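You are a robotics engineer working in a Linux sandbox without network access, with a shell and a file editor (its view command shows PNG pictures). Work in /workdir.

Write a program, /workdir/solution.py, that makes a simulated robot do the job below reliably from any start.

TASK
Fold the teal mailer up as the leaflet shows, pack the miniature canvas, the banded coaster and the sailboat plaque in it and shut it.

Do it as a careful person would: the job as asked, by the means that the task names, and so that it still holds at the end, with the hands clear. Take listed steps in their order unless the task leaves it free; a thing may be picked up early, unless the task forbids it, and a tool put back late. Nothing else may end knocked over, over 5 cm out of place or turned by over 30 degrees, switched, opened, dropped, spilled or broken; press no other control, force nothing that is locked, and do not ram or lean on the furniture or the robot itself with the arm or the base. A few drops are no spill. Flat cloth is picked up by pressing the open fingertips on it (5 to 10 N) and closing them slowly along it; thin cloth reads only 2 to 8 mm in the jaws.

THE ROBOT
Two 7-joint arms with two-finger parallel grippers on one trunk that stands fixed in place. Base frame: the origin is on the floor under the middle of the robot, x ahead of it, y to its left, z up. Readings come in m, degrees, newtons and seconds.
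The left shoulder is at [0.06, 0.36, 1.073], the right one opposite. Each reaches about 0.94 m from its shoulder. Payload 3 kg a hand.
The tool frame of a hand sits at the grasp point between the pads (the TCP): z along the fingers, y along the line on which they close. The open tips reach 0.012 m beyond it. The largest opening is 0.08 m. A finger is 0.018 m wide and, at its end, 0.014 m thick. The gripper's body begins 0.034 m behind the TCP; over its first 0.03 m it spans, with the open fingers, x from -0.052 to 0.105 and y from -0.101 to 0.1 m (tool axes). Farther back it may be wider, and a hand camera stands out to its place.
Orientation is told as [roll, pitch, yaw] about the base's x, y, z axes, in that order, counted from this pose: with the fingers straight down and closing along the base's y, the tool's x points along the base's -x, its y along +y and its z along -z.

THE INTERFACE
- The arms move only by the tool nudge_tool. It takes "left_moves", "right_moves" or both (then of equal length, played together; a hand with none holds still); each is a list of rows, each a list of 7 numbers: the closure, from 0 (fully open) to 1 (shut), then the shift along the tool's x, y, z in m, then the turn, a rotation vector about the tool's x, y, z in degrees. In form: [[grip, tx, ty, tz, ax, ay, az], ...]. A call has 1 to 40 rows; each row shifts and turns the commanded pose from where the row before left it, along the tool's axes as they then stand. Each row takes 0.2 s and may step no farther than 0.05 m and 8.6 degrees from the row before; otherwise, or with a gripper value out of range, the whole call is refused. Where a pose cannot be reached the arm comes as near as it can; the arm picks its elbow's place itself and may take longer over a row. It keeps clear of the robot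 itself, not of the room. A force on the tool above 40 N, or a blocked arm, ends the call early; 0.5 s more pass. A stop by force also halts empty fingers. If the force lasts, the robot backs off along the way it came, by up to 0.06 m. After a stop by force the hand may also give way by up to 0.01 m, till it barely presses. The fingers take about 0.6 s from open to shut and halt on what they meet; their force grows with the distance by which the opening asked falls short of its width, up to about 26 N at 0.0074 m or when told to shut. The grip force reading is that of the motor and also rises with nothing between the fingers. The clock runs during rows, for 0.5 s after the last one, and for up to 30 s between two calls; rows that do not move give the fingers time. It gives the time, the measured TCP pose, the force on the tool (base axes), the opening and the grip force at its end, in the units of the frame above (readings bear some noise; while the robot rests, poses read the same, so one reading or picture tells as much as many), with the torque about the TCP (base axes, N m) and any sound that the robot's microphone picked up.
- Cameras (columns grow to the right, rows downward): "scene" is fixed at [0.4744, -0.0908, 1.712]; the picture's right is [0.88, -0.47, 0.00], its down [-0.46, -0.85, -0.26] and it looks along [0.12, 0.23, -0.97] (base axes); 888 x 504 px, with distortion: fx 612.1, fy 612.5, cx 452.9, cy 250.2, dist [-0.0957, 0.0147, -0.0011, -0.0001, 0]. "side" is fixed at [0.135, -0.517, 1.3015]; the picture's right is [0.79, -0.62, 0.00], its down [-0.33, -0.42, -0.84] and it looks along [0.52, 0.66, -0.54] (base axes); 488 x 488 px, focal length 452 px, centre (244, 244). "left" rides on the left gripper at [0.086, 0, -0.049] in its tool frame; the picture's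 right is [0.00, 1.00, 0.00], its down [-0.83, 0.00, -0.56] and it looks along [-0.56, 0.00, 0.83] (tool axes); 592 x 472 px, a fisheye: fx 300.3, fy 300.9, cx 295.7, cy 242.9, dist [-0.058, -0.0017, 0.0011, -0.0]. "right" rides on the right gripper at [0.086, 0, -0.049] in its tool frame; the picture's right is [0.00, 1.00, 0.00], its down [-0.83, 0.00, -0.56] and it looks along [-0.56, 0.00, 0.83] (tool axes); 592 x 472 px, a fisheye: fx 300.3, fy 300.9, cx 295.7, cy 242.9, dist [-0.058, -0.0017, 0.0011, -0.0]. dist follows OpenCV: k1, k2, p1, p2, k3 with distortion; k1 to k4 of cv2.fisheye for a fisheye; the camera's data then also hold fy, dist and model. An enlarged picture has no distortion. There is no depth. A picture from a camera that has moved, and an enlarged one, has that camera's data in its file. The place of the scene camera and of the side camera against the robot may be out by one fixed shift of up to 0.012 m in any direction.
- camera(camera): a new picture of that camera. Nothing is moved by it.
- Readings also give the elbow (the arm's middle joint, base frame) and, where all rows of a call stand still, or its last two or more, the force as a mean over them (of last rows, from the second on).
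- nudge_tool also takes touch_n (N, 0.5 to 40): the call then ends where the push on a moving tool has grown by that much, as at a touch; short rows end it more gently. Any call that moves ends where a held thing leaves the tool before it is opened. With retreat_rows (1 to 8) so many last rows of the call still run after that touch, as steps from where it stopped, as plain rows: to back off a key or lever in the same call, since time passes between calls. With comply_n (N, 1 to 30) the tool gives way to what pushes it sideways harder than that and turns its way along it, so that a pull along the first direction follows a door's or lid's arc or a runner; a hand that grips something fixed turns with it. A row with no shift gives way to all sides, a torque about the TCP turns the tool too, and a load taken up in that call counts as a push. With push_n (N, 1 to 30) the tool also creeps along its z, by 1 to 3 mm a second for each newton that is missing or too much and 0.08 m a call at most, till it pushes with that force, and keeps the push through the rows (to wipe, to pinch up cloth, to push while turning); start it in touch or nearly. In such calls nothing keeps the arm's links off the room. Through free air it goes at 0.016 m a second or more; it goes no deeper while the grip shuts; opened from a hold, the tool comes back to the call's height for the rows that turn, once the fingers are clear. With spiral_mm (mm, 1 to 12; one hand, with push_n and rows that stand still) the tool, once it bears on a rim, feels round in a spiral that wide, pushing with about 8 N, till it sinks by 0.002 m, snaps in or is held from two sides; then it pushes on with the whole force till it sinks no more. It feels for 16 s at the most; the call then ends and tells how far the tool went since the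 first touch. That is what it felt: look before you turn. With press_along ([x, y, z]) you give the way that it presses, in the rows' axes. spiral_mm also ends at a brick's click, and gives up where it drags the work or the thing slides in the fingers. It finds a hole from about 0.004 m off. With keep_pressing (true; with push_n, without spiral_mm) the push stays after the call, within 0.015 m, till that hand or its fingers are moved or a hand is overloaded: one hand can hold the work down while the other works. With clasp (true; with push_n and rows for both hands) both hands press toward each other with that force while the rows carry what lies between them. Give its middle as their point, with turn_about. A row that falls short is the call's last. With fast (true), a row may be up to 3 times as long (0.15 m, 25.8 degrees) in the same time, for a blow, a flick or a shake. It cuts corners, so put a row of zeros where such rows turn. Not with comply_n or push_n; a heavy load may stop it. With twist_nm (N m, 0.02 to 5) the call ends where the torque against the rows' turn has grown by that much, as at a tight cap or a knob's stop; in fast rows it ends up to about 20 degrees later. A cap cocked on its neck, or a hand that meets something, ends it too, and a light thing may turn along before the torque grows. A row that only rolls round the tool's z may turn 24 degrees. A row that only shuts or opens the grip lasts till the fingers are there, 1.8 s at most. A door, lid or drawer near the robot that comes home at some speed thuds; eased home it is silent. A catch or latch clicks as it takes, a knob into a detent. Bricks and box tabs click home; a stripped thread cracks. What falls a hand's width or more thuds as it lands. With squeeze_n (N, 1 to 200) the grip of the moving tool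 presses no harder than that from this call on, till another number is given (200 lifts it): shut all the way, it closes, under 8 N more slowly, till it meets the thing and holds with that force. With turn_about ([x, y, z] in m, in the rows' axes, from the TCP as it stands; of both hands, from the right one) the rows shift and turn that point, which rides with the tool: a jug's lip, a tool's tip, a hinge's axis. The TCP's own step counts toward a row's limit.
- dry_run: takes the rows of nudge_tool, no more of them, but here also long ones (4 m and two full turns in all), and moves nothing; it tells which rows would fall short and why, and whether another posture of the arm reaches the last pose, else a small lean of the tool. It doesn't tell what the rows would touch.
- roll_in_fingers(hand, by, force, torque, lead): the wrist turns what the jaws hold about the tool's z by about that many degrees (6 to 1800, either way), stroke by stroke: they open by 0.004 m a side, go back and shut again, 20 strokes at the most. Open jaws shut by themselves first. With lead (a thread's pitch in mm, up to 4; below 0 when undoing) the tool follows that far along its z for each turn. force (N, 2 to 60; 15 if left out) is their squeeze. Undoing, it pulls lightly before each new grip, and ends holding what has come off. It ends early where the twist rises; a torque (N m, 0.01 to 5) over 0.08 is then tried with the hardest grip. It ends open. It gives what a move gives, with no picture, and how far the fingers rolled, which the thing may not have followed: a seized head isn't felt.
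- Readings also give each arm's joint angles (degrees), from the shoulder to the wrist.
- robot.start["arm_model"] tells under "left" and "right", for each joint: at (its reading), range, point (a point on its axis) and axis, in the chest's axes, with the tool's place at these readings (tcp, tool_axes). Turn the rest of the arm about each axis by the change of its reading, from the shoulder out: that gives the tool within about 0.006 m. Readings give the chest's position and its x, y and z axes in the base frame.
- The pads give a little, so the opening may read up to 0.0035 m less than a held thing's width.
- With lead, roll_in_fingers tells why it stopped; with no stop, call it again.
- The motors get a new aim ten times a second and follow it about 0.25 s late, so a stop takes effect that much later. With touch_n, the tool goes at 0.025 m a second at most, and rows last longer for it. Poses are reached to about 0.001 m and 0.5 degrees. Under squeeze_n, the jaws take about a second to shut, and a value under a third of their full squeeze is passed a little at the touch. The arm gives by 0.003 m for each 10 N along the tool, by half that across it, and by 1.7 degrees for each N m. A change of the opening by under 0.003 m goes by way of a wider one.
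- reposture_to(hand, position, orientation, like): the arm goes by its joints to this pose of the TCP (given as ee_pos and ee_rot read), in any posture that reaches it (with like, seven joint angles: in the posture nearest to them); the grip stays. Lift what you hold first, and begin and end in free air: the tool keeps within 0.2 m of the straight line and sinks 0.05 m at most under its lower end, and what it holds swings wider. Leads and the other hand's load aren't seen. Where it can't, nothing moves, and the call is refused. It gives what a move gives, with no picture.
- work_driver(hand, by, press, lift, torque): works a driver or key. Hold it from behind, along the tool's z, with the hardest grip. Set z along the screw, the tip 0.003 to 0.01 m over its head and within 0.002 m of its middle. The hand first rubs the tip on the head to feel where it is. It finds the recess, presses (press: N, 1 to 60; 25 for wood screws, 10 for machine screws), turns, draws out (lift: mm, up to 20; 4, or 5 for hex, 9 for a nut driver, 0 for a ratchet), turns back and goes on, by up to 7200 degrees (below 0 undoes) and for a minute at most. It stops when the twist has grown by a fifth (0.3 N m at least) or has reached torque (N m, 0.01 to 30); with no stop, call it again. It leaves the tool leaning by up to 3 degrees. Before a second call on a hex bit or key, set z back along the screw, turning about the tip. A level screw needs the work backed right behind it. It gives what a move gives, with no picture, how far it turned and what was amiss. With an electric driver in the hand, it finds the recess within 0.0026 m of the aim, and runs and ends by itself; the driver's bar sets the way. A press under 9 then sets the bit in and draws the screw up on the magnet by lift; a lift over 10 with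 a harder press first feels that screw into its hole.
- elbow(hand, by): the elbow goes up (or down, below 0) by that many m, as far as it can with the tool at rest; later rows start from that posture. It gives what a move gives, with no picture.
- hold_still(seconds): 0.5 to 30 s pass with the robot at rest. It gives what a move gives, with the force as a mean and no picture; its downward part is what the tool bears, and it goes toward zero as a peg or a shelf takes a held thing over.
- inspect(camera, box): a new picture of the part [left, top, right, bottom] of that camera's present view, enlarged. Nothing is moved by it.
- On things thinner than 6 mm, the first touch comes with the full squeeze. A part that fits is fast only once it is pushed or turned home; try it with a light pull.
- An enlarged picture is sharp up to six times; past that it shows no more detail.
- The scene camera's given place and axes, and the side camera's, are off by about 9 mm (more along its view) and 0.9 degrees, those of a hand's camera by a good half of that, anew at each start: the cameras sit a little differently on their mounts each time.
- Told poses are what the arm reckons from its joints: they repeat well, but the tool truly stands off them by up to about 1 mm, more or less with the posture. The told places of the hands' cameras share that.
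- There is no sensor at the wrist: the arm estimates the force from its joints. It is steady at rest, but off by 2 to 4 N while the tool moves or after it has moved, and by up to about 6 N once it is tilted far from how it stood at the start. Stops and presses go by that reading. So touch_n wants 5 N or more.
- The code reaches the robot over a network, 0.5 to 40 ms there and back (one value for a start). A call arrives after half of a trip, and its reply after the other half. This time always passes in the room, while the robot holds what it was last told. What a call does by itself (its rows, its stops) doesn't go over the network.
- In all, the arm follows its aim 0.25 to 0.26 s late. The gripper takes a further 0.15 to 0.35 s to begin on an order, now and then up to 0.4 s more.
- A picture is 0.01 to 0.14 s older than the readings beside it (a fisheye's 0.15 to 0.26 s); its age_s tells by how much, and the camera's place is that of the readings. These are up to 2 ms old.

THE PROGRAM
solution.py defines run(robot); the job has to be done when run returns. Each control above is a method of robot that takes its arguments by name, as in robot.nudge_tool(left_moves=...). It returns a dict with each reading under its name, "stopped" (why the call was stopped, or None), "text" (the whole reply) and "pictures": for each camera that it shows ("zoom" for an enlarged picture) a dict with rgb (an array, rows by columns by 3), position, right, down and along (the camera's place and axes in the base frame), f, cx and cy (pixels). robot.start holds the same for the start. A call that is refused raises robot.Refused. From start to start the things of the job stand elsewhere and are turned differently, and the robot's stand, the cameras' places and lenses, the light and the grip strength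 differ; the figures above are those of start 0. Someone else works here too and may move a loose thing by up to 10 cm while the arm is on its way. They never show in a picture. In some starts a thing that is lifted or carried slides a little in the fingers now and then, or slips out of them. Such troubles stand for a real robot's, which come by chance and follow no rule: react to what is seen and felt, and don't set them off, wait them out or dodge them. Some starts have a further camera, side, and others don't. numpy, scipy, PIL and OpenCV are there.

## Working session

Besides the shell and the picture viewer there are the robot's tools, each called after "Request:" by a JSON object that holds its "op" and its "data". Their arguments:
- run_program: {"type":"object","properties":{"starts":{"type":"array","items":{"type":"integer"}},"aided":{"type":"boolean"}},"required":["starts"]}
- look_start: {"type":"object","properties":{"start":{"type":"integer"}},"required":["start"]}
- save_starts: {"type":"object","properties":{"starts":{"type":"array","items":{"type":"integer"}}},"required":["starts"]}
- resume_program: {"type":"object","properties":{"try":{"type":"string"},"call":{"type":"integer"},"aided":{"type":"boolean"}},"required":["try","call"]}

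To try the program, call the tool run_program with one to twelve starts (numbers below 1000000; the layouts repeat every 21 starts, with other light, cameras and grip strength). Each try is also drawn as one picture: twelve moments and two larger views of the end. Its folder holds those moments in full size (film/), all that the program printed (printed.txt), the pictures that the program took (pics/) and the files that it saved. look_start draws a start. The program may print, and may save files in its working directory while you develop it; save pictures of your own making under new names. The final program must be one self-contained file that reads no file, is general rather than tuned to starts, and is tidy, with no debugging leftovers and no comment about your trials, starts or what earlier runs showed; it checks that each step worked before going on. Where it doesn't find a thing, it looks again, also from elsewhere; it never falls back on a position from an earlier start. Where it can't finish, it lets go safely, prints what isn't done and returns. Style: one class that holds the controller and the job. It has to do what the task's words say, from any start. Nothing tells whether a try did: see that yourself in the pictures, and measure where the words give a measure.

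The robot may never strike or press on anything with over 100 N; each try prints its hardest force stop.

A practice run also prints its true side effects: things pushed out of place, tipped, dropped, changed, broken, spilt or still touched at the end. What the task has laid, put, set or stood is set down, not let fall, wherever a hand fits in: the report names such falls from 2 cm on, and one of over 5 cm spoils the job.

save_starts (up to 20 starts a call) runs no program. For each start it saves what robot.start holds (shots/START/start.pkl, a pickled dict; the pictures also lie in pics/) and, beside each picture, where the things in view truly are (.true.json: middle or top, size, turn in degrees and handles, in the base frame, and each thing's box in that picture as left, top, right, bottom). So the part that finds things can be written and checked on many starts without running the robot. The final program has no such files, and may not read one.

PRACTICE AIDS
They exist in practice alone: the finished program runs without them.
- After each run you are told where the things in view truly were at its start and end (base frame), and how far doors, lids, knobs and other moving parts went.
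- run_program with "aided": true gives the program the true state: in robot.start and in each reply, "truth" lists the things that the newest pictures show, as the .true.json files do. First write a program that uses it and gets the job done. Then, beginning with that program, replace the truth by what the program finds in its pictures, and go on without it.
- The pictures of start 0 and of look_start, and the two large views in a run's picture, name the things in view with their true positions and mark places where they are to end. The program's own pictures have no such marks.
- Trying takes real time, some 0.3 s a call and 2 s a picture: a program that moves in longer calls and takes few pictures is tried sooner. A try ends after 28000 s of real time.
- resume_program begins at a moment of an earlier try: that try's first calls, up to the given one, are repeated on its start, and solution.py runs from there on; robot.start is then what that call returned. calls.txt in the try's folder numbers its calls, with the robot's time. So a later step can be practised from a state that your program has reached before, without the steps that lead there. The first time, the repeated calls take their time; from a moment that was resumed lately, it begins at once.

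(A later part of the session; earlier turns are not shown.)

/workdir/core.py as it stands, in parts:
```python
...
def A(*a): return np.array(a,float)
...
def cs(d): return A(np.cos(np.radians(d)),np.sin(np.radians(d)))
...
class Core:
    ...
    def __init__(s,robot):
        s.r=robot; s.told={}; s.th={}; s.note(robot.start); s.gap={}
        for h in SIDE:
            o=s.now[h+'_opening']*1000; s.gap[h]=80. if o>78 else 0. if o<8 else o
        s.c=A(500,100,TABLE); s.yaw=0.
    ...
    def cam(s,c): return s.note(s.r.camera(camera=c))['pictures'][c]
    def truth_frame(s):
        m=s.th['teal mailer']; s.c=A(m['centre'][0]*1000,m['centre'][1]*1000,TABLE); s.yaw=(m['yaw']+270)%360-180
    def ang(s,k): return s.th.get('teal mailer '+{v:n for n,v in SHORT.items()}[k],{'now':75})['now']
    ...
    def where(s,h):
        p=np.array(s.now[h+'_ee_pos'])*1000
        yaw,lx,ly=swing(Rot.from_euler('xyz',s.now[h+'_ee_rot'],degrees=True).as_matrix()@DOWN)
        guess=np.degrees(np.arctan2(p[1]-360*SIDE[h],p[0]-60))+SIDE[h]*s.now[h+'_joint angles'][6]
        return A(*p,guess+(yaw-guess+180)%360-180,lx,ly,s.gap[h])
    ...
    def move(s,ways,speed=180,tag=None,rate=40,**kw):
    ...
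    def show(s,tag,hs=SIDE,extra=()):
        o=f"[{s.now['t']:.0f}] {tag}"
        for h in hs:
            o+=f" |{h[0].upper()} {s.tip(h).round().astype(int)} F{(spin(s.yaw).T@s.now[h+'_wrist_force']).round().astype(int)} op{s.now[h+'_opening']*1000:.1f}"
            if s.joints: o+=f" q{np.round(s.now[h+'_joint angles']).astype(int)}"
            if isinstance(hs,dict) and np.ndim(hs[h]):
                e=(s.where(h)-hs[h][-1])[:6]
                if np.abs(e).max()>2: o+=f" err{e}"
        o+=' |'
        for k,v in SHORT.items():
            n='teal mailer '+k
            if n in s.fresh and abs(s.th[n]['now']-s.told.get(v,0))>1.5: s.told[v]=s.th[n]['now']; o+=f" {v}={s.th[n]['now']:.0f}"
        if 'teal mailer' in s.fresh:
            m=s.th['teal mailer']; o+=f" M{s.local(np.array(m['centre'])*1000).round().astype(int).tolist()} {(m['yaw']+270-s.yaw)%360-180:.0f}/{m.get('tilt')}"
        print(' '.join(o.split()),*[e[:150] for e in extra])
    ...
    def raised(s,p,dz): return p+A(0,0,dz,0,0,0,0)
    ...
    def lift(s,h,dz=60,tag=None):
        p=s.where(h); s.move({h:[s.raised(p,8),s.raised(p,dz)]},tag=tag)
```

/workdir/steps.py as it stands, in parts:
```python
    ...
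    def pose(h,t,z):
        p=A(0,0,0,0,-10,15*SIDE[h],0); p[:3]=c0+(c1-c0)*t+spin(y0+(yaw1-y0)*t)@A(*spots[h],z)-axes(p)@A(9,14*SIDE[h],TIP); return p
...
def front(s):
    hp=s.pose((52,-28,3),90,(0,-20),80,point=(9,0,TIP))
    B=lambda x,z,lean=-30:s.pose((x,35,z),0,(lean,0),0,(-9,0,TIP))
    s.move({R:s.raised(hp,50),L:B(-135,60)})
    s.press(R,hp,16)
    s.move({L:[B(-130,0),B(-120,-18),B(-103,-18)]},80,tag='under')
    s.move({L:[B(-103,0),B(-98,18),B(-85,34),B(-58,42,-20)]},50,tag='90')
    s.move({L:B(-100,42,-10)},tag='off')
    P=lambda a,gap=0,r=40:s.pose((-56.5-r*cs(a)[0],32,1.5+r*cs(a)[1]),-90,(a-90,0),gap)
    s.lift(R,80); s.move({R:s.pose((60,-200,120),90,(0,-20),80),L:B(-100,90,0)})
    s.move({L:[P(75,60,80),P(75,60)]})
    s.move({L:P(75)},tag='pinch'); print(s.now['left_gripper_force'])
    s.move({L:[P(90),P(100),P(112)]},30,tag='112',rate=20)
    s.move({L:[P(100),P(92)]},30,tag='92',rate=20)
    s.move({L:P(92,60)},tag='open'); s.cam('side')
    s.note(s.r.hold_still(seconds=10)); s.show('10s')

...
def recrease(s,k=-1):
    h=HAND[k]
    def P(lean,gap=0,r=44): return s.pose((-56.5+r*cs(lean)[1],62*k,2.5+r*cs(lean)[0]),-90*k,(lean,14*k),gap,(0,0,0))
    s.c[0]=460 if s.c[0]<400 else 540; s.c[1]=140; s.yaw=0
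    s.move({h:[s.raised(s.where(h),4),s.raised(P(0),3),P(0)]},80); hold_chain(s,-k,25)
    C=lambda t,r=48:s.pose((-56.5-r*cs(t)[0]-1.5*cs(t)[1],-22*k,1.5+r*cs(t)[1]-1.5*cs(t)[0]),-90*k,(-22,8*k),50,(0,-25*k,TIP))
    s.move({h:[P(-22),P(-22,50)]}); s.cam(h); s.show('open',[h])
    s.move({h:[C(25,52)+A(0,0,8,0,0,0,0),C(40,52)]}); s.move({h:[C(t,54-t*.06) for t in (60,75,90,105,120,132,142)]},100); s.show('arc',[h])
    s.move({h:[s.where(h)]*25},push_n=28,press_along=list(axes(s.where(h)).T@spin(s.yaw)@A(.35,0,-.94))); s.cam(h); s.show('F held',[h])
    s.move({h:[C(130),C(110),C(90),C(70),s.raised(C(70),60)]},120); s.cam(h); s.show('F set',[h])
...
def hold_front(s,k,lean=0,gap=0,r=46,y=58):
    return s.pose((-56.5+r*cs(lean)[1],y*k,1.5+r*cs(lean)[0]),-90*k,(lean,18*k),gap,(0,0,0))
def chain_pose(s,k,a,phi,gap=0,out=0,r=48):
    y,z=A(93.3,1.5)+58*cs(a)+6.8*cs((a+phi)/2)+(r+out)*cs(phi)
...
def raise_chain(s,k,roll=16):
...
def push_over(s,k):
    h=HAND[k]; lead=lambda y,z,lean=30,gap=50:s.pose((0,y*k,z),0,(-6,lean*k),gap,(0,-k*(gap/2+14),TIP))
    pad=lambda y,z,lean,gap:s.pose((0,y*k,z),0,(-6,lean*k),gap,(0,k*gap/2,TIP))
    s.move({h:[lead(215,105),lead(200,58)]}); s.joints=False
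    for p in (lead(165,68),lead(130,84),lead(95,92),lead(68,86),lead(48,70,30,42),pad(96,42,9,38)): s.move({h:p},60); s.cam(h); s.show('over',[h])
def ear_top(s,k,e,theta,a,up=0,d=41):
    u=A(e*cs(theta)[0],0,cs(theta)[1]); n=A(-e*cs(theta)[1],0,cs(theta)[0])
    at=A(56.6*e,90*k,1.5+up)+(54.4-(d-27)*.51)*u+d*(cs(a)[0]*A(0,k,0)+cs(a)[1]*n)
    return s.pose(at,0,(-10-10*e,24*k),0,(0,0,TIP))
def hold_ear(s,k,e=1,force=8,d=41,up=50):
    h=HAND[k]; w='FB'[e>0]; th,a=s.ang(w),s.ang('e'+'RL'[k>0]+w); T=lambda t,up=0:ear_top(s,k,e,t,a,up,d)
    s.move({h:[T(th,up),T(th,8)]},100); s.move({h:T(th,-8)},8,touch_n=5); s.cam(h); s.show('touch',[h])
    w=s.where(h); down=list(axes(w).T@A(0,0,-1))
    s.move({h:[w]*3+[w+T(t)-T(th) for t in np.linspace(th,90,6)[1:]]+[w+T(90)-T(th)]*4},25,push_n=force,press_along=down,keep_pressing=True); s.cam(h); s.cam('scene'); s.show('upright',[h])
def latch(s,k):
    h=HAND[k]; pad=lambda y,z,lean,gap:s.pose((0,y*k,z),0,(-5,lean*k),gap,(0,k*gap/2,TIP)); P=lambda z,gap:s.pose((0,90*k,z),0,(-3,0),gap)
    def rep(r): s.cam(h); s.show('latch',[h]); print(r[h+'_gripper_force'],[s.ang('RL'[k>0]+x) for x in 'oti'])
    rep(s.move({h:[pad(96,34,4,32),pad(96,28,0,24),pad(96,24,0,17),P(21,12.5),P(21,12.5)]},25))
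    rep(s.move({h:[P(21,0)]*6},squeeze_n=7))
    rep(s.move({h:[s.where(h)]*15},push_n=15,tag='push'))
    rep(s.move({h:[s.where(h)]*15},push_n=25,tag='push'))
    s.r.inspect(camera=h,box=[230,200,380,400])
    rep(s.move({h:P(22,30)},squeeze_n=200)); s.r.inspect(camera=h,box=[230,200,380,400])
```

```bash
cd /workdir; head -22 runs/068*/printed.txt | cut -c1-230; grep -n "" runs/068*/calls.txt | sed -n 38,62p | cut -d: -f2 | tr '\n' ';'
```

```text
[75] open |R [-68 -59 32] F[-2 0 -1] op49.6 | F=46 M[-3, 2, 2] 0/0
[78] arc |R [ 0 21 44] F[-9 -3 9] op49.8 | F=139 B=66 eLF=-4 eRF=-3 lid=2 M[-2, 2, 1] 0/0
[84] F held |R [ 7 23 32] F[-8 0 22] op49.0 | F=156 eLF=-52 eRF=-52 M[-1, 2, 1] 1/0
[86] F set |R [-49 19 103] F[-2 -1 -2] op49.6 | F=87 eLF=-23 eRF=-23 M[-1, 2, 2] 1/0
[88] behind |R [ 54 -119 26] F[-1 0 0] op59.4 | M[0, 0, 2] 0/0
[94] eB held |R [ 23 -51 54] F[-3 0 -2] op59.6 | eRB=118 M[0, 0, 1] 0/0
[97] eB set |R [ 14 -132 99] F[-2 0 -2] op59.4 | eRB=66 M[0, 0, 2] 0/0
[99] None |R [ -81 -130 44] F[-4 -4 7] op0.0 err[-0.4 -2.5 15.7 0. -0.1 -0.2] | F=77 M[4, 4, 2] 1/0 stopped in row 9 (right hand): the force on the tool passed its limit at 41 N (the readings are from after the stop); the commande
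[100] None |R [ -71 -126 44] F[-2 -1 8] op0.0 err[-50. -31.4 12.8 0.1 -0.4 -0.4] | eRF=-26 M[11, 9, 1] 2/0 stopped in row 3 (right hand): the force on the tool passed its limit at 43 N (the readings are from after the stop); the c
[104] eF held |R [ -71 -126 44] F[-2 -2 9] op0.0 | M[11, 9, 2] 2/0
[105] eF set |R [ -28 -104 44] F[-1 -2 6] op0.0 err[ 14.2 22.2 -46.1 0.3 -0.4 -0.5] | eRF=-28 M[38, 40, 2] 10/0 stopped in row 5 (right hand): the force on the tool passed its limit at 42 N (the readings are from after the stop); 
[118] behind |L [ 54 119 26] F[-3 0 2] op59.9 | eRF=-23 M[0, 0, 2] 0/0
[124] eB held |L [23 52 53] F[-2 0 0] op59.9 | B=68 eLB=117 M[0, 0, 2] 0/0
[127] eB set |L [ 13 131 100] F[-2 -1 -1] op59.9 | eLB=66 M[0, 0, 2] 0/0
[129] None |L [-85 131 44] F[-1 -1 2] op0.0 err[ 1. 4.2 20.5 -0.3 -0.1 0.4] | F=75 eRF=-22 M[2, -4, 2] 0/0 stopped in row 9 (left hand): the force on the tool passed its limit at 44 N (the readings are from after the stop); the co
[130] None |L [-80 131 43] F[-2 0 5] op0.0 err[-59.3 23.8 5.8 -0.1 -0.2 0.4] | eLF=-21 M[4, -7, 2] -1/0 stopped in row 3 (left hand): the force on the tool passed its limit at 59 N (the readings are from after the stop); the comma
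[134] eF held |L [-81 131 43] F[-1 0 1] op0.0 | M[4, -7, 2] -1/0
[136] eF set |L [-49 127 92] F[-1 0 -1] op0.0 | M[33, -40, 2] -9/0
[137] ears |L [-106 152 92] F[-3 -1 0] op0.0 |R [ -11 -133 75] F[ 0 0 -2] op80.1 | M[0, 0, 2] 0/0
[142] pinch |L [-66 54 35] F[-1 -2 -1] op2.8 | M[1, 3, 2] 2/0
[144] rolled |L [-57 66 46] F[-1 -4 5] op2.8 | F=90 Lo=8 Lt=2 M[0, 7, 23] 0/11
[145] at |R [ 0 -180 91] F[-2 -4 0] op60.2 | Lo=6 Rt=4 Ri=4 M[0, 11, 19] 0/9
38 63.8 s camera;39 63.8 s camera;40 65.7 s nudge_tool;41 67.6 s nudge_tool;42 69.3 s nudge_tool;43 71.5 s nudge_tool;44 73.2 s nudge_tool;45 74.9 s nudge_tool;46 74.9 s camera;47 76.3 s nudge_tool;48 78.2 s nudge_tool;49 83.7 s nudge_tool;50 83.7 s camera;51 85.6 s nudge_tool;52 85.6 s camera;53 85.6 s camera;54 87.7 s nudge_tool;55 90.4 s nudge_tool;56 93.9 s hold_still;57 93.9 s camera;58 96.8 s nudge_tool;59 96.8 s camera;60 99.3 s nudge_tool;61 100.4 s nudge_tool;62 103.9 s hold_still;
```

```bash
cd /workdir
sed -i 's/push_n=28,press_along=list(axes(s.where(h)).T@spin(s.yaw)@A(.35,0,-.94))/push_n=10,press_along=list(axes(s.where(h)).T@spin(s.yaw)@A(.5,0,-.87))/' steps.py
cat > solution.py <<'EOF'
import sys; sys.path.insert(0,'/workdir')
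from steps import *
@guarded
def run(s):
    s.cam('scene'); s.cam('left'); s.cam('right'); s.truth_frame(); k=-1; h,o=R,L; s.joints=False; s.show('start')
    P=lambda z,gap:s.pose((0,90*k,z),0,(-3,0),gap)
    def rep(r): s.cam(h); s.show('latch',[h]); print(r[h+'_gripper_force'],[s.ang('RL'[k>0]+x) for x in 'oti'])
    s.move({h:[P(21,12.5)]*2}); rep(s.move({h:[P(21,0)]*8},squeeze_n=7))
    s.lift(o,30); s.th['teal mailer front wall']={'now':85}
    hold_ear(s,1,-1,12,up=30); s.lift(o,30); s.th['teal mailer back wall']={'now':84}
    hold_ear(s,1,1,12,up=30)
    for f in (12,18,25): rep(s.move({h:[s.where(h)]*12},push_n=f,tag='push'))
    s.r.inspect(camera=h,box=[230,200,380,400])
    rep(s.move({h:P(22,30)},squeeze_n=200)); s.r.inspect(camera=h,box=[230,200,380,400])
EOF
```

```text
(no output)
```

Request:
{"op": "resume_program", "data": {"try": "061_start11", "call": 142, "aided": true}}

```text
start 11: the program ran to its end; ended at 218 s after 30 calls; force stops 0; side effects: mailer left dust is still touched; mailer right roll is still touched; picture: runs/069_start11/film.png
truly, at the start (base frame, m): teal mailer middle [0.391, 0.138, 0.741], turned -91.0 degrees; miniature canvas middle [0.67, -0.128, 0.748], turned -156.0 degrees; teal mailer inside top [0.395, 0.138, 0.743], turned -91.0 degrees; banded coaster middle [0.64, -0.042, 0.748], turned 84.0 degrees; sailboat plaque middle [0.455, -0.146, 0.749], turned 91.0 degrees; teal mailer left back ear middle [0.478, 0.251, 0.741], turned to 0.0 degrees (shut 90.0, open 0.0); teal mailer left lid wing middle [0.564, 0.238, 0.741], turned to 0.0 degrees (shut 90.0, open 0.0); teal mailer left wall top middle [0.394, 0.293, 0.741], turned to 0.0 degrees (shut 90.0, open 0.0); teal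 mailer left outer wall middle [0.394, 0.261, 0.741], turned to -0.0 degrees (shut 90.0, open 0.0); teal mailer left inner wall middle [0.395, 0.325, 0.741], turned to 0.0 degrees (shut 90.0, open 0.0); teal mailer back wall middle [0.476, 0.136, 0.741], turned to -0.0 degrees (shut 90.0, open 0.0); teal mailer lid middle [0.56, 0.134, 0.741], turned to -0.0 degrees (shut 90.0, open 0.0); holed disc middle [0.535, 0.459, 0.75], turned -90.0 degrees; teal mailer tuck flap middle [0.64, 0.132, 0.741], turned to -0.0 degrees (shut 90.0, open 0.0); top knob middle [0.37, 0.464, 0.76], turned -90.0 degrees; teal mailer left front ear middle [0.309, 0.255, 0.741], turned to -0.0 degrees (shut 90.0, open 0.0)
truly, at the end (base frame, m): teal mailer middle [0.468, 0.144, 0.741], turned -87.0 degrees; miniature canvas middle [0.67, -0.128, 0.748], turned -156.0 degrees; teal mailer inside top [0.472, 0.144, 0.743], turned -87.0 degrees; banded coaster middle [0.64, -0.042, 0.748], turned 84.0 degrees; sailboat plaque middle [0.451, -0.089, 0.749], turned 90.0 degrees; teal mailer right outer wall middle [0.472, 0.051, 0.771], turned to 90.0 degrees (shut 90.0, open 0.0); teal mailer right inner wall middle [0.472, 0.058, 0.772], turned to 98.4 degrees (shut 90.0, open 0.0); teal mailer right back ear middle [0.503, 0.056, 0.769], turned to 89.6 degrees (shut 90.0, open 0.0); teal mailer right wall top middle [0.472, 0.055, 0.8], turned to 82.0 degrees (shut 90.0, open 0.0); teal mailer right front ear middle [0.438, 0.053, 0.771], turned to 89.6 degrees (shut 90.0, open 0.0); teal mailer left lid wing middle [0.513, 0.25, 0.855], turned to 0.5 degrees (shut 90.0, open 0.0); teal mailer left back ear middle [0.497, 0.247, 0.769], turned to 63.3 degrees (shut 90.0, open 0.0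); teal mailer left front ear middle [0.428, 0.241, 0.771], turned to 70.1 degrees (shut 90.0, open 0.0); teal mailer left outer wall middle [0.462, 0.267, 0.742], turned to 0.9 degrees (shut 90.0, open 0.0); teal mailer left wall top middle [0.461, 0.299, 0.743], turned to 0.9 degrees (shut 90.0, open 0.0); teal mailer right lid wing middle [0.524, 0.044, 0.855], turned to -1.5 degrees (shut 90.0, open 0.0)
truly, parts that move: teal mailer left back ear turns from 90 (shut) to 0 (open) degrees: 0 at the start, 0 to 63.3 on the way, 63.3 at the end; teal mailer left lid wing turns from 90 (shut) to 0 (open) degrees: 0 at the start, -1.4 to 0.6 on the way, 0.5 at the end; teal mailer left wall top turns from 90 (shut) to 0 (open) degrees: 0 at the start, 0 to 0.9 on the way, 0.9 at the end; teal mailer left outer wall turns from 90 (shut) to 0 (open) degrees: -0 at the start, -0 to 1.8 on the way, 0.9 at the end; teal mailer left inner wall turns from 90 (shut) to 0 (open) degrees: 0 at the start, 0 to 0.5 on the way, 0.5 at the end; teal mailer back wall turns from 90 (shut) to 0 (open) degrees: -0 at the start, -0 to 91.4 on the way, 91.4 at the end; teal mailer lid turns from 90 (shut) to 0 (open) degrees: -0 at the start, -0 to -0 on the way, -0 at the end; teal mailer tuck flap turns from 90 (shut) to 0 (open) degrees: -0 at the start, -0 to -0 on the way, -0 at the end
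[189] start |L [ 21 110 46] F[-1 -2 7] op0.0 |R [ -1 -89 25] F[0 1 0] op12.6 | Ro=90 Rt=52 Ri=122 eLF=70 eLB=63 eRF=90 wR=-3 M[0, 0, 2] 0/0
[193] latch |R [ -1 -90 21] F[ 0 -2 1] op10.1 | Rt=56 M[0, -1, 2] -1/0
6.1 [90.5, 56.2, 121.4]
[198] touch |L [-22 104 55] F[-2 -2 0] op0.0 | Rt=59 Ri=120 eRB=90 M[0, 0, 2] 0/0
[200] upright |L [-17 104 50] F[-5 -3 11] op0.0 | eLF=76 M[0, 0, 2] 0/0
[205] touch |L [ 29 111 76] F[-1 0 9] op0.0 | Lo=2 eLF=70 M[1, 0, 4] 0/1
[208] upright |L [ 25 111 75] F[-2 -2 13] op0.0 | M[0, 0, 3] 0/1
[211] push |R [ 0 -90 18] F[-4 -5 12] op9.2 err[ 1. -0.5 -5.7 -0.1 0. -0.2] | Rt=61 wR=-2 M[1, 0, 1] 0/0
[211] latch |R [ 0 -90 18] F[-4 -5 12] op9.2 | M[1, 0, 1] 0/0
4.4 [90.4, 61.1, 118.4]
[214] push |R [ 1 -89 18] F[-6 -7 18] op9.8 | Rt=68 Ri=112 M[1, 0, 1] 0/0
[214] latch |R [ 1 -89 18] F[-6 -7 18] op9.8 | M[1, 0, 1] 0/0
6.3 [90.3, 67.5, 111.7]
[216] push |R [ 1 -89 16] F[-9 -8 25] op9.8 | Rt=82 Ri=99 M[1, 0, 1] 0/0 heard: click, click
[216] latch |R [ 1 -89 16] F[-9 -8 25] op9.8 | M[1, 0, 1] 0/0
7.2 [90.1, 81.6, 98.8]
[218] latch |R [ 1 -89 16] F[ 1 -1 10] op30.0 | M[1, 0, 1] 0/0
0.0 [90.0, 82.0, 98.4]
```

```bash
cd /workdir
cat > solution.py <<'EOF'
import sys; sys.path.insert(0,'/workdir')
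from steps import *
@guarded
def run(s):
    s.cam('scene'); s.cam('left'); s.cam('right'); s.truth_frame(); k=-1; h,o=R,L; s.joints=False; s.show('start')
    P=lambda z,gap:s.pose((0,90*k,z),0,(-3,0),gap)
    def rep(r): s.cam(h); print(r[h+'_gripper_force'],r[h+'_wrist_torque'],[s.ang('RL'[k>0]+x) for x in 'oti'],s.ang('F'))
    s.move({h:[P(21,12.5)]*2}); rep(s.move({h:[P(21,0)]*8},squeeze_n=7))
    for f in (18,25,25,30,30): rep(s.move({h:[s.where(h)]*15},push_n=f,tag='push'))
    rep(s.move({h:P(22,30)},squeeze_n=200)); s.lift(h,60); s.lift(o,60); s.cam(h); s.cam(o); s.cam('scene'); s.show('free')
EOF
```

```text
(no output)
```

Request:
{"op": "resume_program", "data": {"try": "061_start11", "call": 142, "aided": true}}

```text
start 11: the program ran to its end; ended at 215 s after 23 calls; force stops 0; side effects: none; picture: runs/070_start11/film.png
truly, at the start (base frame, m): teal mailer middle [0.391, 0.138, 0.741], turned -91.0 degrees; miniature canvas middle [0.67, -0.128, 0.748], turned -156.0 degrees; teal mailer inside top [0.395, 0.138, 0.743], turned -91.0 degrees; banded coaster middle [0.64, -0.042, 0.748], turned 84.0 degrees; sailboat plaque middle [0.455, -0.146, 0.749], turned 91.0 degrees; teal mailer left back ear middle [0.478, 0.251, 0.741], turned to 0.0 degrees (shut 90.0, open 0.0); teal mailer left lid wing middle [0.564, 0.238, 0.741], turned to 0.0 degrees (shut 90.0, open 0.0); teal mailer left wall top middle [0.394, 0.293, 0.741], turned to 0.0 degrees (shut 90.0, open 0.0); teal mailer left outer wall middle [0.394, 0.261, 0.741], turned to -0.0 degrees (shut 90.0, open 0.0); teal mailer left inner wall middle [0.395, 0.325, 0.741], turned to 0.0 degrees (shut 90.0, open 0.0); teal mailer back wall middle [0.476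, 0.136, 0.741], turned to -0.0 degrees (shut 90.0, open 0.0); teal mailer lid middle [0.56, 0.134, 0.741], turned to -0.0 degrees (shut 90.0, open 0.0); holed disc middle [0.535, 0.459, 0.75], turned -90.0 degrees; teal mailer tuck flap middle [0.64, 0.132, 0.741], turned to -0.0 degrees (shut 90.0, open 0.0); top knob middle [0.37, 0.464, 0.76], turned -90.0 degrees; teal mailer left front ear middle [0.309, 0.255, 0.741], turned to -0.0 degrees (shut 90.0, open 0.0)
truly, at the end (base frame, m): teal mailer middle [0.468, 0.142, 0.741], turned -87.0 degrees; miniature canvas middle [0.67, -0.128, 0.748], turned -156.0 degrees; teal mailer inside top [0.472, 0.142, 0.743], turned -87.0 degrees; banded coaster middle [0.64, -0.042, 0.748], turned 84.0 degrees; sailboat plaque middle [0.451, -0.089, 0.749], turned 90.0 degrees; teal mailer right wall top middle [0.472, 0.051, 0.801], turned to 65.4 degrees (shut 90.0, open 0.0); teal mailer left lid wing middle [0.515, 0.247, 0.855], turned to -0.0 degrees (shut 90.0, open 0.0); teal mailer right inner wall middle [0.471, 0.074, 0.782], turned to 70.6 degrees (shut 90.0, open 0.0); teal mailer right outer wall middle [0.473, 0.048, 0.771], turned to 89.4 degrees (shut 90.0, open 0.0); teal mailer right front ear middle [0.438, 0.05, 0.771], turned to 89.4 degrees (shut 90.0, open 0.0); teal mailer right lid wing middle [0.525, 0.041, 0.855], turned to -1.3 degrees (shut 90.0, open 0.0); teal mailer left back ear middle [0.497, 0.244, 0.769], turned to 63.3 degrees (shut 90.0, open 0.0); teal mailer left front ear middle [0.428, 0.239, 0.771], turned to 69.9 degrees (shut 90.0, open 0.0); teal mailer lid middle [0.52, 0.144, 0.854], turned to 2.1 degrees (shut 90.0, open 0.0); teal mailer left outer wall middle [0.463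, 0.264, 0.742], turned to 0.7 degrees (shut 90.0, open 0.0); teal mailer front wall middle [0.409, 0.139, 0.77], turned to 84.6 degrees (shut 90.0, open 0.0)
truly, parts that move: teal mailer left back ear turns from 90 (shut) to 0 (open) degrees: 0 at the start, 0 to 65.2 on the way, 63.3 at the end; teal mailer left lid wing turns from 90 (shut) to 0 (open) degrees: 0 at the start, 0 to 0 on the way, -0 at the end; teal mailer left wall top turns from 90 (shut) to 0 (open) degrees: 0 at the start, 0 to 0.9 on the way, 0.9 at the end; teal mailer left outer wall turns from 90 (shut) to 0 (open) degrees: -0 at the start, -0 to 2.7 on the way, 0.7 at the end; teal mailer left inner wall turns from 90 (shut) to 0 (open) degrees: 0 at the start, 0 to 0.5 on the way, 0.5 at the end; teal mailer back wall turns from 90 (shut) to 0 (open) degrees: -0 at the start, -0 to -0 on the way, -0 at the end; teal mailer lid turns from 90 (shut) to 0 (open) degrees: -0 at the start, -0 to 2.1 on the way, 2.1 at the end; teal mailer tuck flap turns from 90 (shut) to 0 (open) degrees: -0 at the start, -0 to -0 on the way, -0 at the end
[189] start |L [ 21 110 46] F[-1 -2 7] op0.0 |R [ -1 -89 25] F[0 1 0] op12.6 | Ro=90 Rt=52 Ri=122 eLF=70 eLB=63 eRF=90 wR=-3 M[0, 0, 2] 0/0
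4.8 [-0.13, 0.05, -0.06] [90.4, 53.5, 122.0] 75
[196] push |R [ 0 -90 18] F[-6 -5 18] op11.5 err[ 0.4 0.1 -2.9 -0. -0.1 -0. ] | Rt=58 Ri=118 M[1, -1, 1] 0/0
4.7 [-0.29, 0.22, -0.06] [90.3, 58.4, 117.9] 75
[200] push |R [ 1 -89 18] F[-5 -6 23] op12.3 | Rt=66 Ri=110 M[1, -1, 1] 0/0
7.4 [-0.41, -0.13, -0.19] [90.2, 66.3, 109.6] 75
[204] push |R [ 1 -90 17] F[-7 -7 26] op12.0 | Rt=69 Ri=107 wR=-1 M[1, -1, 1] 0/0
7.1 [-0.33, -0.25, -0.09] [90.0, 69.0, 107.3] 75
[207] push |R [ 2 -90 18] F[-6 -8 28] op12.0 | M[1, -1, 1] 0/0
6.8 [-0.24, 0.49, -0.11] [89.8, 69.5, 106.7] 75
[210] push |R [ 2 -89 18] F[-7 -9 30] op12.0 | M[1, -1, 1] 0/0
7.4 [-0.23, 0.11, -0.23] [89.8, 69.6, 106.7] 75
0.0 [0.13, 0.18, -0.05] [89.9, 69.6, 108.5] 75
[215] free |L [ 22 110 102] F[-2 -1 0] op0.0 |R [ -1 -90 68] F[0 0 1] op30.2 | F=85 Rt=65 Ri=71 lid=2 M[1, -2, 1] 0/0
```

```bash
cd /workdir; cat > solution.py <<'EOF'
import sys; sys.path.insert(0,'/workdir')
from steps import *
@guarded
def run(s):
    s.cam('scene'); s.cam('left'); s.cam('right'); s.truth_frame(); k=-1; h,o=R,L; s.joints=False; s.show('start')
    P=lambda z,gap:s.pose((0,90*k,z),0,(-3,0),gap)
    def rep(r): s.cam(h); print(r[h+'_gripper_force'],r[h+'_wrist_torque'],[s.ang('RL'[k>0]+x) for x in 'oti'],s.ang('F'))
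    s.move({h:[P(21,12.5)]*2}); rep(s.move({h:[P(21,0)]*5},squeeze_n=200)); rep(s.move({h:[P(21,0)]*8},squeeze_n=8))
    for f in (18,25,30,30): rep(s.move({h:[s.where(h)]*15},push_n=f,tag='push'))
    rep(s.move({h:P(22,30)},squeeze_n=200)); s.lift(h,60); s.lift(o,60); s.cam(h); s.cam(o); s.cam('scene'); s.show('free')
EOF
```

```text
(no output)
```

Request:
{"op": "resume_program", "data": {"try": "061_start11", "call": 142, "aided": true}}

```text
start 11: the program ran to its end; ended at 212 s after 23 calls; force stops 0; side effects: none; picture: runs/071_start11/film.png
truly, at the start (base frame, m): teal mailer middle [0.391, 0.138, 0.741], turned -91.0 degrees; miniature canvas middle [0.67, -0.128, 0.748], turned -156.0 degrees; teal mailer inside top [0.395, 0.138, 0.743], turned -91.0 degrees; banded coaster middle [0.64, -0.042, 0.748], turned 84.0 degrees; sailboat plaque middle [0.455, -0.146, 0.749], turned 91.0 degrees; teal mailer left back ear middle [0.478, 0.251, 0.741], turned to 0.0 degrees (shut 90.0, open 0.0); teal mailer left lid wing middle [0.564, 0.238, 0.741], turned to 0.0 degrees (shut 90.0, open 0.0); teal mailer left wall top middle [0.394, 0.293, 0.741], turned to 0.0 degrees (shut 90.0, open 0.0); teal mailer left outer wall middle [0.394, 0.261, 0.741], turned to -0.0 degrees (shut 90.0, open 0.0); teal mailer left inner wall middle [0.395, 0.325, 0.741], turned to 0.0 degrees (shut 90.0, open 0.0); teal mailer back wall middle [0.476, 0.136, 0.741], turned to -0.0 degrees (shut 90.0, open 0.0); teal mailer lid middle [0.56, 0.134, 0.741], turned to -0.0 degrees (shut 90.0, open 0.0); holed disc middle [0.535, 0.459, 0.75], turned -90.0 degrees; teal mailer tuck flap middle [0.64, 0.132, 0.741], turned to -0.0 degrees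 (shut 90.0, open 0.0); top knob middle [0.37, 0.464, 0.76], turned -90.0 degrees; teal mailer left front ear middle [0.309, 0.255, 0.741], turned to -0.0 degrees (shut 90.0, open 0.0)
truly, at the end (base frame, m): teal mailer middle [0.468, 0.144, 0.741], turned -88.0 degrees; miniature canvas middle [0.67, -0.128, 0.748], turned -156.0 degrees; teal mailer inside top [0.472, 0.144, 0.743], turned -88.0 degrees; banded coaster middle [0.64, -0.042, 0.748], turned 84.0 degrees; sailboat plaque middle [0.451, -0.089, 0.749], turned 90.0 degrees; teal mailer right wall top middle [0.471, 0.053, 0.801], turned to 65.4 degrees (shut 90.0, open 0.0); teal mailer left lid wing middle [0.516, 0.249, 0.855], turned to -0.0 degrees (shut 90.0, open 0.0); teal mailer right inner wall middle [0.47, 0.076, 0.782], turned to 70.6 degrees (shut 90.0, open 0.0); teal mailer right outer wall middle [0.471, 0.05, 0.771], turned to 89.4 degrees (shut 90.0, open 0.0); teal mailer right front ear middle [0.437, 0.053, 0.771], turned to 89.4 degrees (shut 90.0, open 0.0); teal mailer right lid wing middle [0.524, 0.043, 0.855], turned to -1.2 degrees (shut 90.0, open 0.0); teal mailer left back ear middle [0.498, 0.246, 0.769], turned to 65.0 degrees (shut 90.0, open 0.0); teal mailer left front ear middle [0.429, 0.241, 0.771], turned to 69.9 degrees (shut 90.0, open 0.0); teal mailer lid middle [0.52, 0.146, 0.854], turned to 2.0 degrees (shut 90.0, open 0.0); teal mailer left outer wall middle [0.464, 0.266, 0.742], turned to 0.9 degrees (shut 90.0, open 0.0); teal mailer front wall middle [0.409, 0.142, 0.77], turned to 84.7 degrees (shut 90.0, open 0.0)
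truly, parts that move: teal mailer left back ear turns from 90 (shut) to 0 (open) degrees: 0 at the start, 0 to 68.2 on the way, 65 at the end; teal mailer left lid wing turns from 90 (shut) to 0 (open) degrees: 0 at the start, 0 to 0 on the way, -0 at the end; teal mailer left wall top turns from 90 (shut) to 0 (open) degrees: 0 at the start, 0 to 0.9 on the way, 0.9 at the end; teal mailer left outer wall turns from 90 (shut) to 0 (open) degrees: -0 at the start, -0 to 1.9 on the way, 0.9 at the end; teal mailer left inner wall turns from 90 (shut) to 0 (open) degrees: 0 at the start, 0 to 0.5 on the way, 0.5 at the end; teal mailer back wall turns from 90 (shut) to 0 (open) degrees: -0 at the start, -0 to -0 on the way, -0 at the end; teal mailer lid turns from 90 (shut) to 0 (open) degrees: -0 at the start, -0 to 2 on the way, 2 at the end; teal mailer tuck flap turns from 90 (shut) to 0 (open) degrees: -0 at the start, -0 to -0 on the way, -0 at the end
[189] start |L [ 21 110 46] F[-1 -2 7] op0.0 |R [ -1 -89 25] F[0 1 0] op12.6 | Ro=90 Rt=52 Ri=122 eLF=70 eLB=63 eRF=90 wR=-3 M[0, 0, 2] 0/0
29.9 [-0.29, -0.03, -0.11] [90.5, 57.3, 122.1] 75
9.1 [-0.34, -0.12, -0.09] [90.5, 58.7, 120.4] 75
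[198] push |R [ 2 -90 18] F[-5 -8 18] op9.0 err[ 1.9 0.6 -2.8 0. 0. -0.2] | Rt=62 Ri=118 eLB=65 M[2, 0, 1] 0/0
8.7 [-0.31, 0.32, -0.05] [90.4, 61.5, 118.1] 75
[202] push |R [ 2 -90 18] F[ -5 -10 25] op9.2 | Rt=68 Ri=112 wR=-1 M[2, 0, 1] 0/0
9.5 [-0.34, 0.06, -0.19] [90.1, 68.1, 111.8] 75
[205] push |R [ 2 -89 17] F[ -7 -11 29] op9.5 | Rt=70 Ri=110 eLB=67 M[2, 1, 1] 0/0
9.9 [-0.15, -0.2, -0.12] [89.9, 70.0, 109.8] 75
[208] push |R [ 3 -89 17] F[ -5 -10 28] op9.5 | M[2, 1, 1] 0/0
10.2 [-0.15, -0.3, 0.01] [89.9, 70.7, 109.0] 75
0.1 [0.15, 0.42, 0.01] [89.9, 69.6, 109.0] 75
[212] free |L [ 20 110 102] F[-1 -2 0] op0.0 |R [ -2 -88 67] F[-1 0 0] op30.5 | F=85 Rt=65 Ri=71 eLB=65 lid=2 M[1, 0, 1] -1/0
```

```bash
cd /workdir
python3 - <<'EOF'
import json,glob
for n in range(21):
    seen={}
    for m in (n,n+21):
      for f in glob.glob(f'shots/{m}/pics/*.true.json'):
        d=json.load(open(f)); d=d if isinstance(d,list) else d.get('things',d)
        for t in d: seen[t['name']]=t
    it=[seen.get(k) for k in ('miniature canvas','banded coaster','sailboat plaque')]
    o=[(t.get('centre',t.get('top')),t.get('size'),t.get('foot_top_z'),k) for k,t in seen.items() if 'mailer' not in k and t not in it and ('centre' in t or 'top' in t)]
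    o.sort(key=lambda a:a[0][1]-max((a[1] or [0])[:2])/2)
    f=lambda p:f"({p[0]*1000:.0f},{p[1]*1000:.0f})"
    print(n,f(seen['teal mailer']['centre']) if 'teal mailer' in seen else '',' '.join(f(t['centre']) if t else '-' for t in it),'|',' '.join(f"{k[:9]}{f(c)}r{max((s or [0])[:2])*500:.0f}h{((z or [0,.74])[1]-.74)*1000:.0f}" for c,s,z,k in o[:3]))
EOF
```

```text
0 (530,160) (781,-110) (530,-142) (678,-86) | top knob(470,464)r16h31 spacer tu(470,538)r11h77
1 (404,127) (464,-141) (562,-166) (626,-84) | holed dis(535,459)r55h20
2 (585,110) (769,-124) (613,-133) (525,-132) | 
3 (465,126) (700,-64) (594,-56) (509,-135) | holed dis(585,509)r55h20
4 (405,165) (628,31) (694,-65) (433,-156) | holed dis(535,459)r55h20 top knob(370,464)r16h31
5 (668,42) (689,-296) (580,-223) (435,-96) | 
6 (556,154) (710,-176) (439,-198) (554,-176) | 
7 (395,149) (493,-161) (552,-61) (366,-127) | holed dis(535,459)r55h20 top knob(370,464)r16h31
8 (504,180) (714,-89) (514,-156) (439,-141) | holed dis(635,459)r55h20 top knob(470,464)r16h31
9 (386,145) (359,-134) (556,-99) (490,-120) | holed dis(535,459)r55h20 top knob(370,464)r16h31
10 (480,98) (532,-133) (314,1) (402,-101) | holed dis(535,459)r55h20
11 (391,138) (670,-128) (640,-42) (455,-146) | holed dis(535,459)r55h20 top knob(370,464)r16h31
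12 (454,157) (619,-118) (410,-89) (701,-102) | holed dis(585,509)r55h20
13 (497,156) (676,-109) (723,-16) (465,-127) | 
14 (491,142) (716,-147) (659,-45) (357,-169) | second li(986,-213)r0h0 holed dis(535,459)r55h20
15 (627,127) (643,-197) (539,-149) (460,-86) | 
16 (505,123) (730,46) (589,-121) (608,-39) | 
17 (418,178) (662,-77) (352,-106) (582,-179) | 
18 (602,91) (639,-168) (552,-208) (426,29) | 
19 (595,129) (733,-147) (636,-167) (547,-138) | 
20 (386,165) (470,-142) (597,-92) (362,-129) | holed dis(535,459)r55h20
```

```bash
cd /workdir; python3 - <<'EOF'
t=open('steps.py').read()
t=t.replace("(-10-10*e,24*k),0,(0,0,TIP))","(-14-13*e,22*k),0,(0,0,TIP))")
t=t.replace("(lean,18*k),gap,(0,0,0))\ndef chain_pose","(lean,15*k),gap,(0,0,0))\ndef chain_pose")
t=t[:t.index('def latch')]+'''def fork(s,k):
    h=HAND[k]; pad=lambda y,z,lean,gap:s.pose((0,y*k,z),0,(-5,lean*k),gap,(0,k*gap/2,TIP)); P=lambda z,gap:s.pose((0,90*k,z),0,(-3,0),gap)
    s.move({h:[pad(96,34,4,32),pad(96,28,0,24),pad(96,24,0,17),P(21,12.5),P(21,12.5)]},25,tag='fork')
    s.move({h:[P(21,0)]*5},squeeze_n=200); s.cam(h); s.show('clamp',[h])
def latch(s,k):
    h=HAND[k]; P=lambda z,gap:s.pose((0,90*k,z),0,(-3,0),gap)
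    s.move({h:[s.where(h)]*8},squeeze_n=7)
    for f in (18,26,30):
        r=s.move({h:[s.where(h)]*15},push_n=f,tag='push'); s.cam(h); print(r[h+'_gripper_force'],[s.ang('RL'[k>0]+x) for x in 'oti'])
    s.move({h:[P(19,24)]*2},squeeze_n=200); s.lift(h,70); s.cam(h); s.show('up',[h])
'''
open('steps.py','w').write(t)
EOF
cat > solution.py <<'EOF'
import sys; sys.path.insert(0,'/workdir')
from steps import *
@guarded
def run(s):
    s.cam('left'); s.cam('right'); s.truth_frame(); s.joints=False
    s.move({L:[s.where(L)+A(-15,10,0,0,0,0,0),s.pose((-30,200,150),0,(-5,25),60)],R:[s.raised(s.where(R),70)]*2}); s.cam('scene'); s.cam(R); s.truth_frame(); s.show('free')
    k=1; h,o=L,R
    s.move({o:[hold_front(s,-k,0,50,120),hold_front(s,-k,0,50)]}); s.move({o:hold_front(s,-k,0)}); s.c[1]=95; s.c[0]=480; s.yaw=0; s.move({o:hold_front(s,-k,0)},80); s.cam('scene'); s.show('moved'); s.truth_frame()
    s.th['teal mailer front wall']={'now':90}
    raise_chain(s,k); s.truth_frame(); push_over(s,k); fork(s,k); latch(s,k)
    s.move({o:[hold_front(s,-k,0,40),hold_front(s,-k,0,40,140)]}); s.cam(o); s.cam(h); s.cam('scene'); s.show('free')
EOF
tail -1 runs/069*/calls.txt
```

```text
172 217.8 s inspect
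```

Request:
{"op": "resume_program", "data": {"try": "069_start11", "call": 172, "aided": true}}

```text
start 11: the program ran to its end; ended at 275 s after 55 calls; force stops 0; side effects: mailer left inner is still touched; picture: runs/072_start11/film.png
truly, at the start (base frame, m): teal mailer middle [0.391, 0.138, 0.741], turned -91.0 degrees; miniature canvas middle [0.67, -0.128, 0.748], turned -156.0 degrees; teal mailer inside top [0.395, 0.138, 0.743], turned -91.0 degrees; banded coaster middle [0.64, -0.042, 0.748], turned 84.0 degrees; sailboat plaque middle [0.455, -0.146, 0.749], turned 91.0 degrees; teal mailer left back ear middle [0.478, 0.251, 0.741], turned to 0.0 degrees (shut 90.0, open 0.0); teal mailer left lid wing middle [0.564, 0.238, 0.741], turned to 0.0 degrees (shut 90.0, open 0.0); teal mailer left wall top middle [0.394, 0.293, 0.741], turned to 0.0 degrees (shut 90.0, open 0.0); teal mailer left outer wall middle [0.394, 0.261, 0.741], turned to -0.0 degrees (shut 90.0, open 0.0); teal mailer left inner wall middle [0.395, 0.325, 0.741], turned to 0.0 degrees (shut 90.0, open 0.0); teal mailer back wall middle [0.476, 0.136, 0.741], turned to -0.0 degrees (shut 90.0, open 0.0); teal mailer lid middle [0.56, 0.134, 0.741], turned to -0.0 degrees (shut 90.0, open 0.0); holed disc middle [0.535, 0.459, 0.75], turned -90.0 degrees; teal mailer tuck flap middle [0.64, 0.132, 0.741], turned to -0.0 degrees (shut 90.0, open 0.0); top knob middle [0.37, 0.464, 0.76], turned -90.0 degrees; teal mailer left front ear middle [0.309, 0.255, 0.741], turned to -0.0 degrees (shut 90.0, open 0.0)
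truly, at the end (base frame, m): teal mailer middle [0.479, 0.096, 0.741], turned -90.0 degrees; miniature canvas middle [0.67, -0.128, 0.748], turned -156.0 degrees; teal mailer inside top [0.483, 0.096, 0.743], turned -90.0 degrees; banded coaster middle [0.64, -0.042, 0.748], turned 84.0 degrees; sailboat plaque middle [0.451, -0.089, 0.749], turned 90.0 degrees; teal mailer left inner wall middle [0.48, 0.201, 0.804], turned to 56.6 degrees (shut 90.0, open 0.0); teal mailer left wall top middle [0.48, 0.227, 0.788], turned to 49.4 degrees (shut 90.0, open 0.0); teal mailer left back ear middle [0.514, 0.189, 0.771], turned to 81.3 degrees (shut 90.0, open 0.0); teal mailer left front ear middle [0.448, 0.187, 0.769], turned to 86.9 degrees (shut 90.0, open 0.0); teal mailer left outer wall middle [0.48, 0.209, 0.763], turned to 47.9 degrees (shut 90.0, open 0.0); teal mailer left lid wing middle [0.544, 0.199, 0.855], turned to 0.6 degrees (shut 90.0, open 0.0); teal mailer right wall top middle [0.479, 0.006, 0.8], turned to 78.7 degrees (shut 90.0, open 0.0); teal mailer right front ear middle [0.448, 0.006, 0.769], turned to 89.5 degrees (shut 90.0, open 0.0); teal mailer lid middle [0.544, 0.095, 0.854], turned to 2.9 degrees (shut 90.0, open 0.0); teal mailer right inner wall middle [0.479, 0.009, 0.772], turned to 100.5 degrees (shut 90.0, open 0.0); teal mailer front wall middle [0.423, 0.096, 0.77], turned to 90.6 degrees (shut 90.0, open 0.0)
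truly, parts that move: teal mailer left back ear turns from 90 (shut) to 0 (open) degrees: 0 at the start, 0 to 90.1 on the way, 81.3 at the end; teal mailer left lid wing turns from 90 (shut) to 0 (open) degrees: 0 at the start, -1.4 to 0.6 on the way, 0.6 at the end; teal mailer left wall top turns from 90 (shut) to 0 (open) degrees: 0 at the start, 0 to 85.5 on the way, 49.4 at the end; teal mailer left outer wall turns from 90 (shut) to 0 (open) degrees: -0 at the start, -0 to 90.4 on the way, 47.9 at the end; teal mailer left inner wall turns from 90 (shut) to 0 (open) degrees: 0 at the start, -9.9 to 92.2 on the way, 56.6 at the end; teal mailer back wall turns from 90 (shut) to 0 (open) degrees: -0 at the start, -0 to 91.4 on the way, 82.8 at the end; teal mailer lid turns from 90 (shut) to 0 (open) degrees: -0 at the start, -0 to 3.3 on the way, 2.9 at the end; teal mailer tuck flap turns from 90 (shut) to 0 (open) degrees: -0 at the start, -0 to 0.2 on the way, 0.2 at the end
[220] free |L [-29 200 146] F[-2 0 0] op60.2 |R [ -5 -89 81] F[0 1 0] op30.0 | F=85 B=90 Ro=90 Rt=81 Ri=98 eRF=90 eRB=90 lid=3 M[0, 0, 1] 0/0
[226] moved |L [-52 246 146] F[-3 -1 0] op60.2 |R [-57 -55 36] F[ 0 2 -1] op2.8 | F=90 eLF=70 M[-1, -1, 2] 0/0
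[229] pinch |R [-57 -55 35] F[ 0 0 -1] op2.8 | M[-1, 0, 2] 0/0
[230] rolled |R [-57 -65 45] F[ 0 2 -1] op2.8 | M[-1, -3, 27] 0/16
[232] at |L [ 0 178 90] F[-3 0 1] op60.2 | eLB=63 M[0, -4, 27] 0/16
[233] pinch |L [ 0 178 91] F[-3 -3 0] op2.8 | Lt=7 Li=8 M[0, -4, 27] 0/16
[242] raised |L [ -1 89 107] F[3 4 5] op2.5 |R [-56 -51 34] F[ -5 -10 14] op2.8 | Lo=90 Lt=13 Li=-10 Rt=79 Ri=100 eLF=90 eLB=90 M[0, 1, 1] 0/0
[245] free |L [ -2 184 111] F[-2 -1 -2] op49.6 q[ 0 6 2 148 59 42 -49] |R [-55 -48 34] F[-3 -3 13] op2.8 q[ 24 30 22 134 6 8 -53] | B=83 Lo=43 Lt=34 Li=1 M[1, 3, 2] 0/0
[248] over |L [ 0 199 48] F[-2 0 -1] op49.6 | eLF=87 eLB=78 M[0, 1, 2] 0/0
[249] over |L [ 1 164 65] F[-1 -1 0] op49.6 | Lo=53 Lt=37 eLB=82 M[0, 1, 2] 0/0
[250] over |L [ 2 128 73] F[ 0 -1 0] op49.6 | Lo=73 Lt=43 eLB=86 M[0, 1, 2] 0/0
[251] over |L [ 0 102 67] F[-1 0 0] op49.6 | Lo=87 Lt=51 Li=3 eLF=89 eLB=89 M[0, 1, 2] 0/0
[252] over |L [ 2 79 53] F[ 0 -1 2] op42.6 | Lo=90 Lt=78 Li=11 M[0, 1, 1] 0/0
[254] over |L [-1 76 45] F[-1 -1 2] op38.6 | Lt=86 Li=29 M[0, 1, 1] 0/0
[257] fork |L [ 1 87 28] F[-4 -6 17] op16.8 err[ 0.7 -2.7 6.6 0.2 -0.2 1.1] | Lt=83 Li=83 M[0, 1, 1] 0/0
[258] clamp |L [ 1 87 28] F[-5 -9 34] op16.8 | M[0, 1, 1] 0/0
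[264] push |L [ 0 89 16] F[ -1 -11 18] op17.9 | Lt=78 Li=92 M[0, 2, 1] 0/0
5.9 [89.0, 77.8, 91.6]
[268] push |L [ 0 89 16] F[ -3 -10 25] op17.9 | M[0, 3, 1] 0/0
5.6 [89.0, 77.6, 92.0]
[271] push |L [ 0 89 16] F[ -6 -10 28] op17.9 | M[0, 3, 1] 0/0
5.5 [89.0, 77.5, 92.2]
[274] up |L [-1 95 78] F[-2 -1 0] op23.8 | Lo=51 Lt=49 Li=56 eLF=87 eLB=82 M[0, 2, 2] 0/0
[275] free |L [ 0 95 78] F[ 0 -1 0] op23.8 |R [-58 -57 124] F[ 0 2 -2] op39.8 | Lo=48 M[-1, -1, 1] 0/0
```

```bash
cd /workdir
cat > solution.py <<'EOF'
import sys; sys.path.insert(0,'/workdir')
from steps import *
@guarded
def run(s):
    s.cam('scene'); s.cam('left'); s.cam('right'); s.truth_frame(); k=-1; h,o=R,L; s.joints=False; s.show('start')
    P=lambda z,gap,y=90,l=0:s.pose((0,y*k,z),0,(-3,l*k),gap)
    def rep(r):
        s.cam(h); a=np.cumsum([s.ang('RL'[k>0]+x) for x in 'oti']); t=A(93.3,1.5)+58*cs(a[0])+6.8*cs(a[1])+58.95*cs(a[2])
        print(r[h+'_gripper_force'],r[h+'_opening'],np.round(r[h+'_wrist_force']),[s.ang('RL'[k>0]+x) for x in 'oti'],t.round(2).tolist(),'click' in r['text'])
    s.move({h:[P(21,12.5)]*2}); rep(s.move({h:[P(21,0)]*5},squeeze_n=200)); rep(s.move({h:[P(21,0)]*8},squeeze_n=6))
    rep(s.move({h:[s.where(h)]*15},push_n=22))
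    for d in (-1,-1,-1,2,2,2,-3): rep(s.move({h:[s.where(h)+A(0,d,0,0,0,0,0)]*8},push_n=24))
    for q in (10,4,3,2,8): rep(s.move({h:[s.where(h)]*10},push_n=30,squeeze_n=q))
EOF
```

```text
(no output)
```

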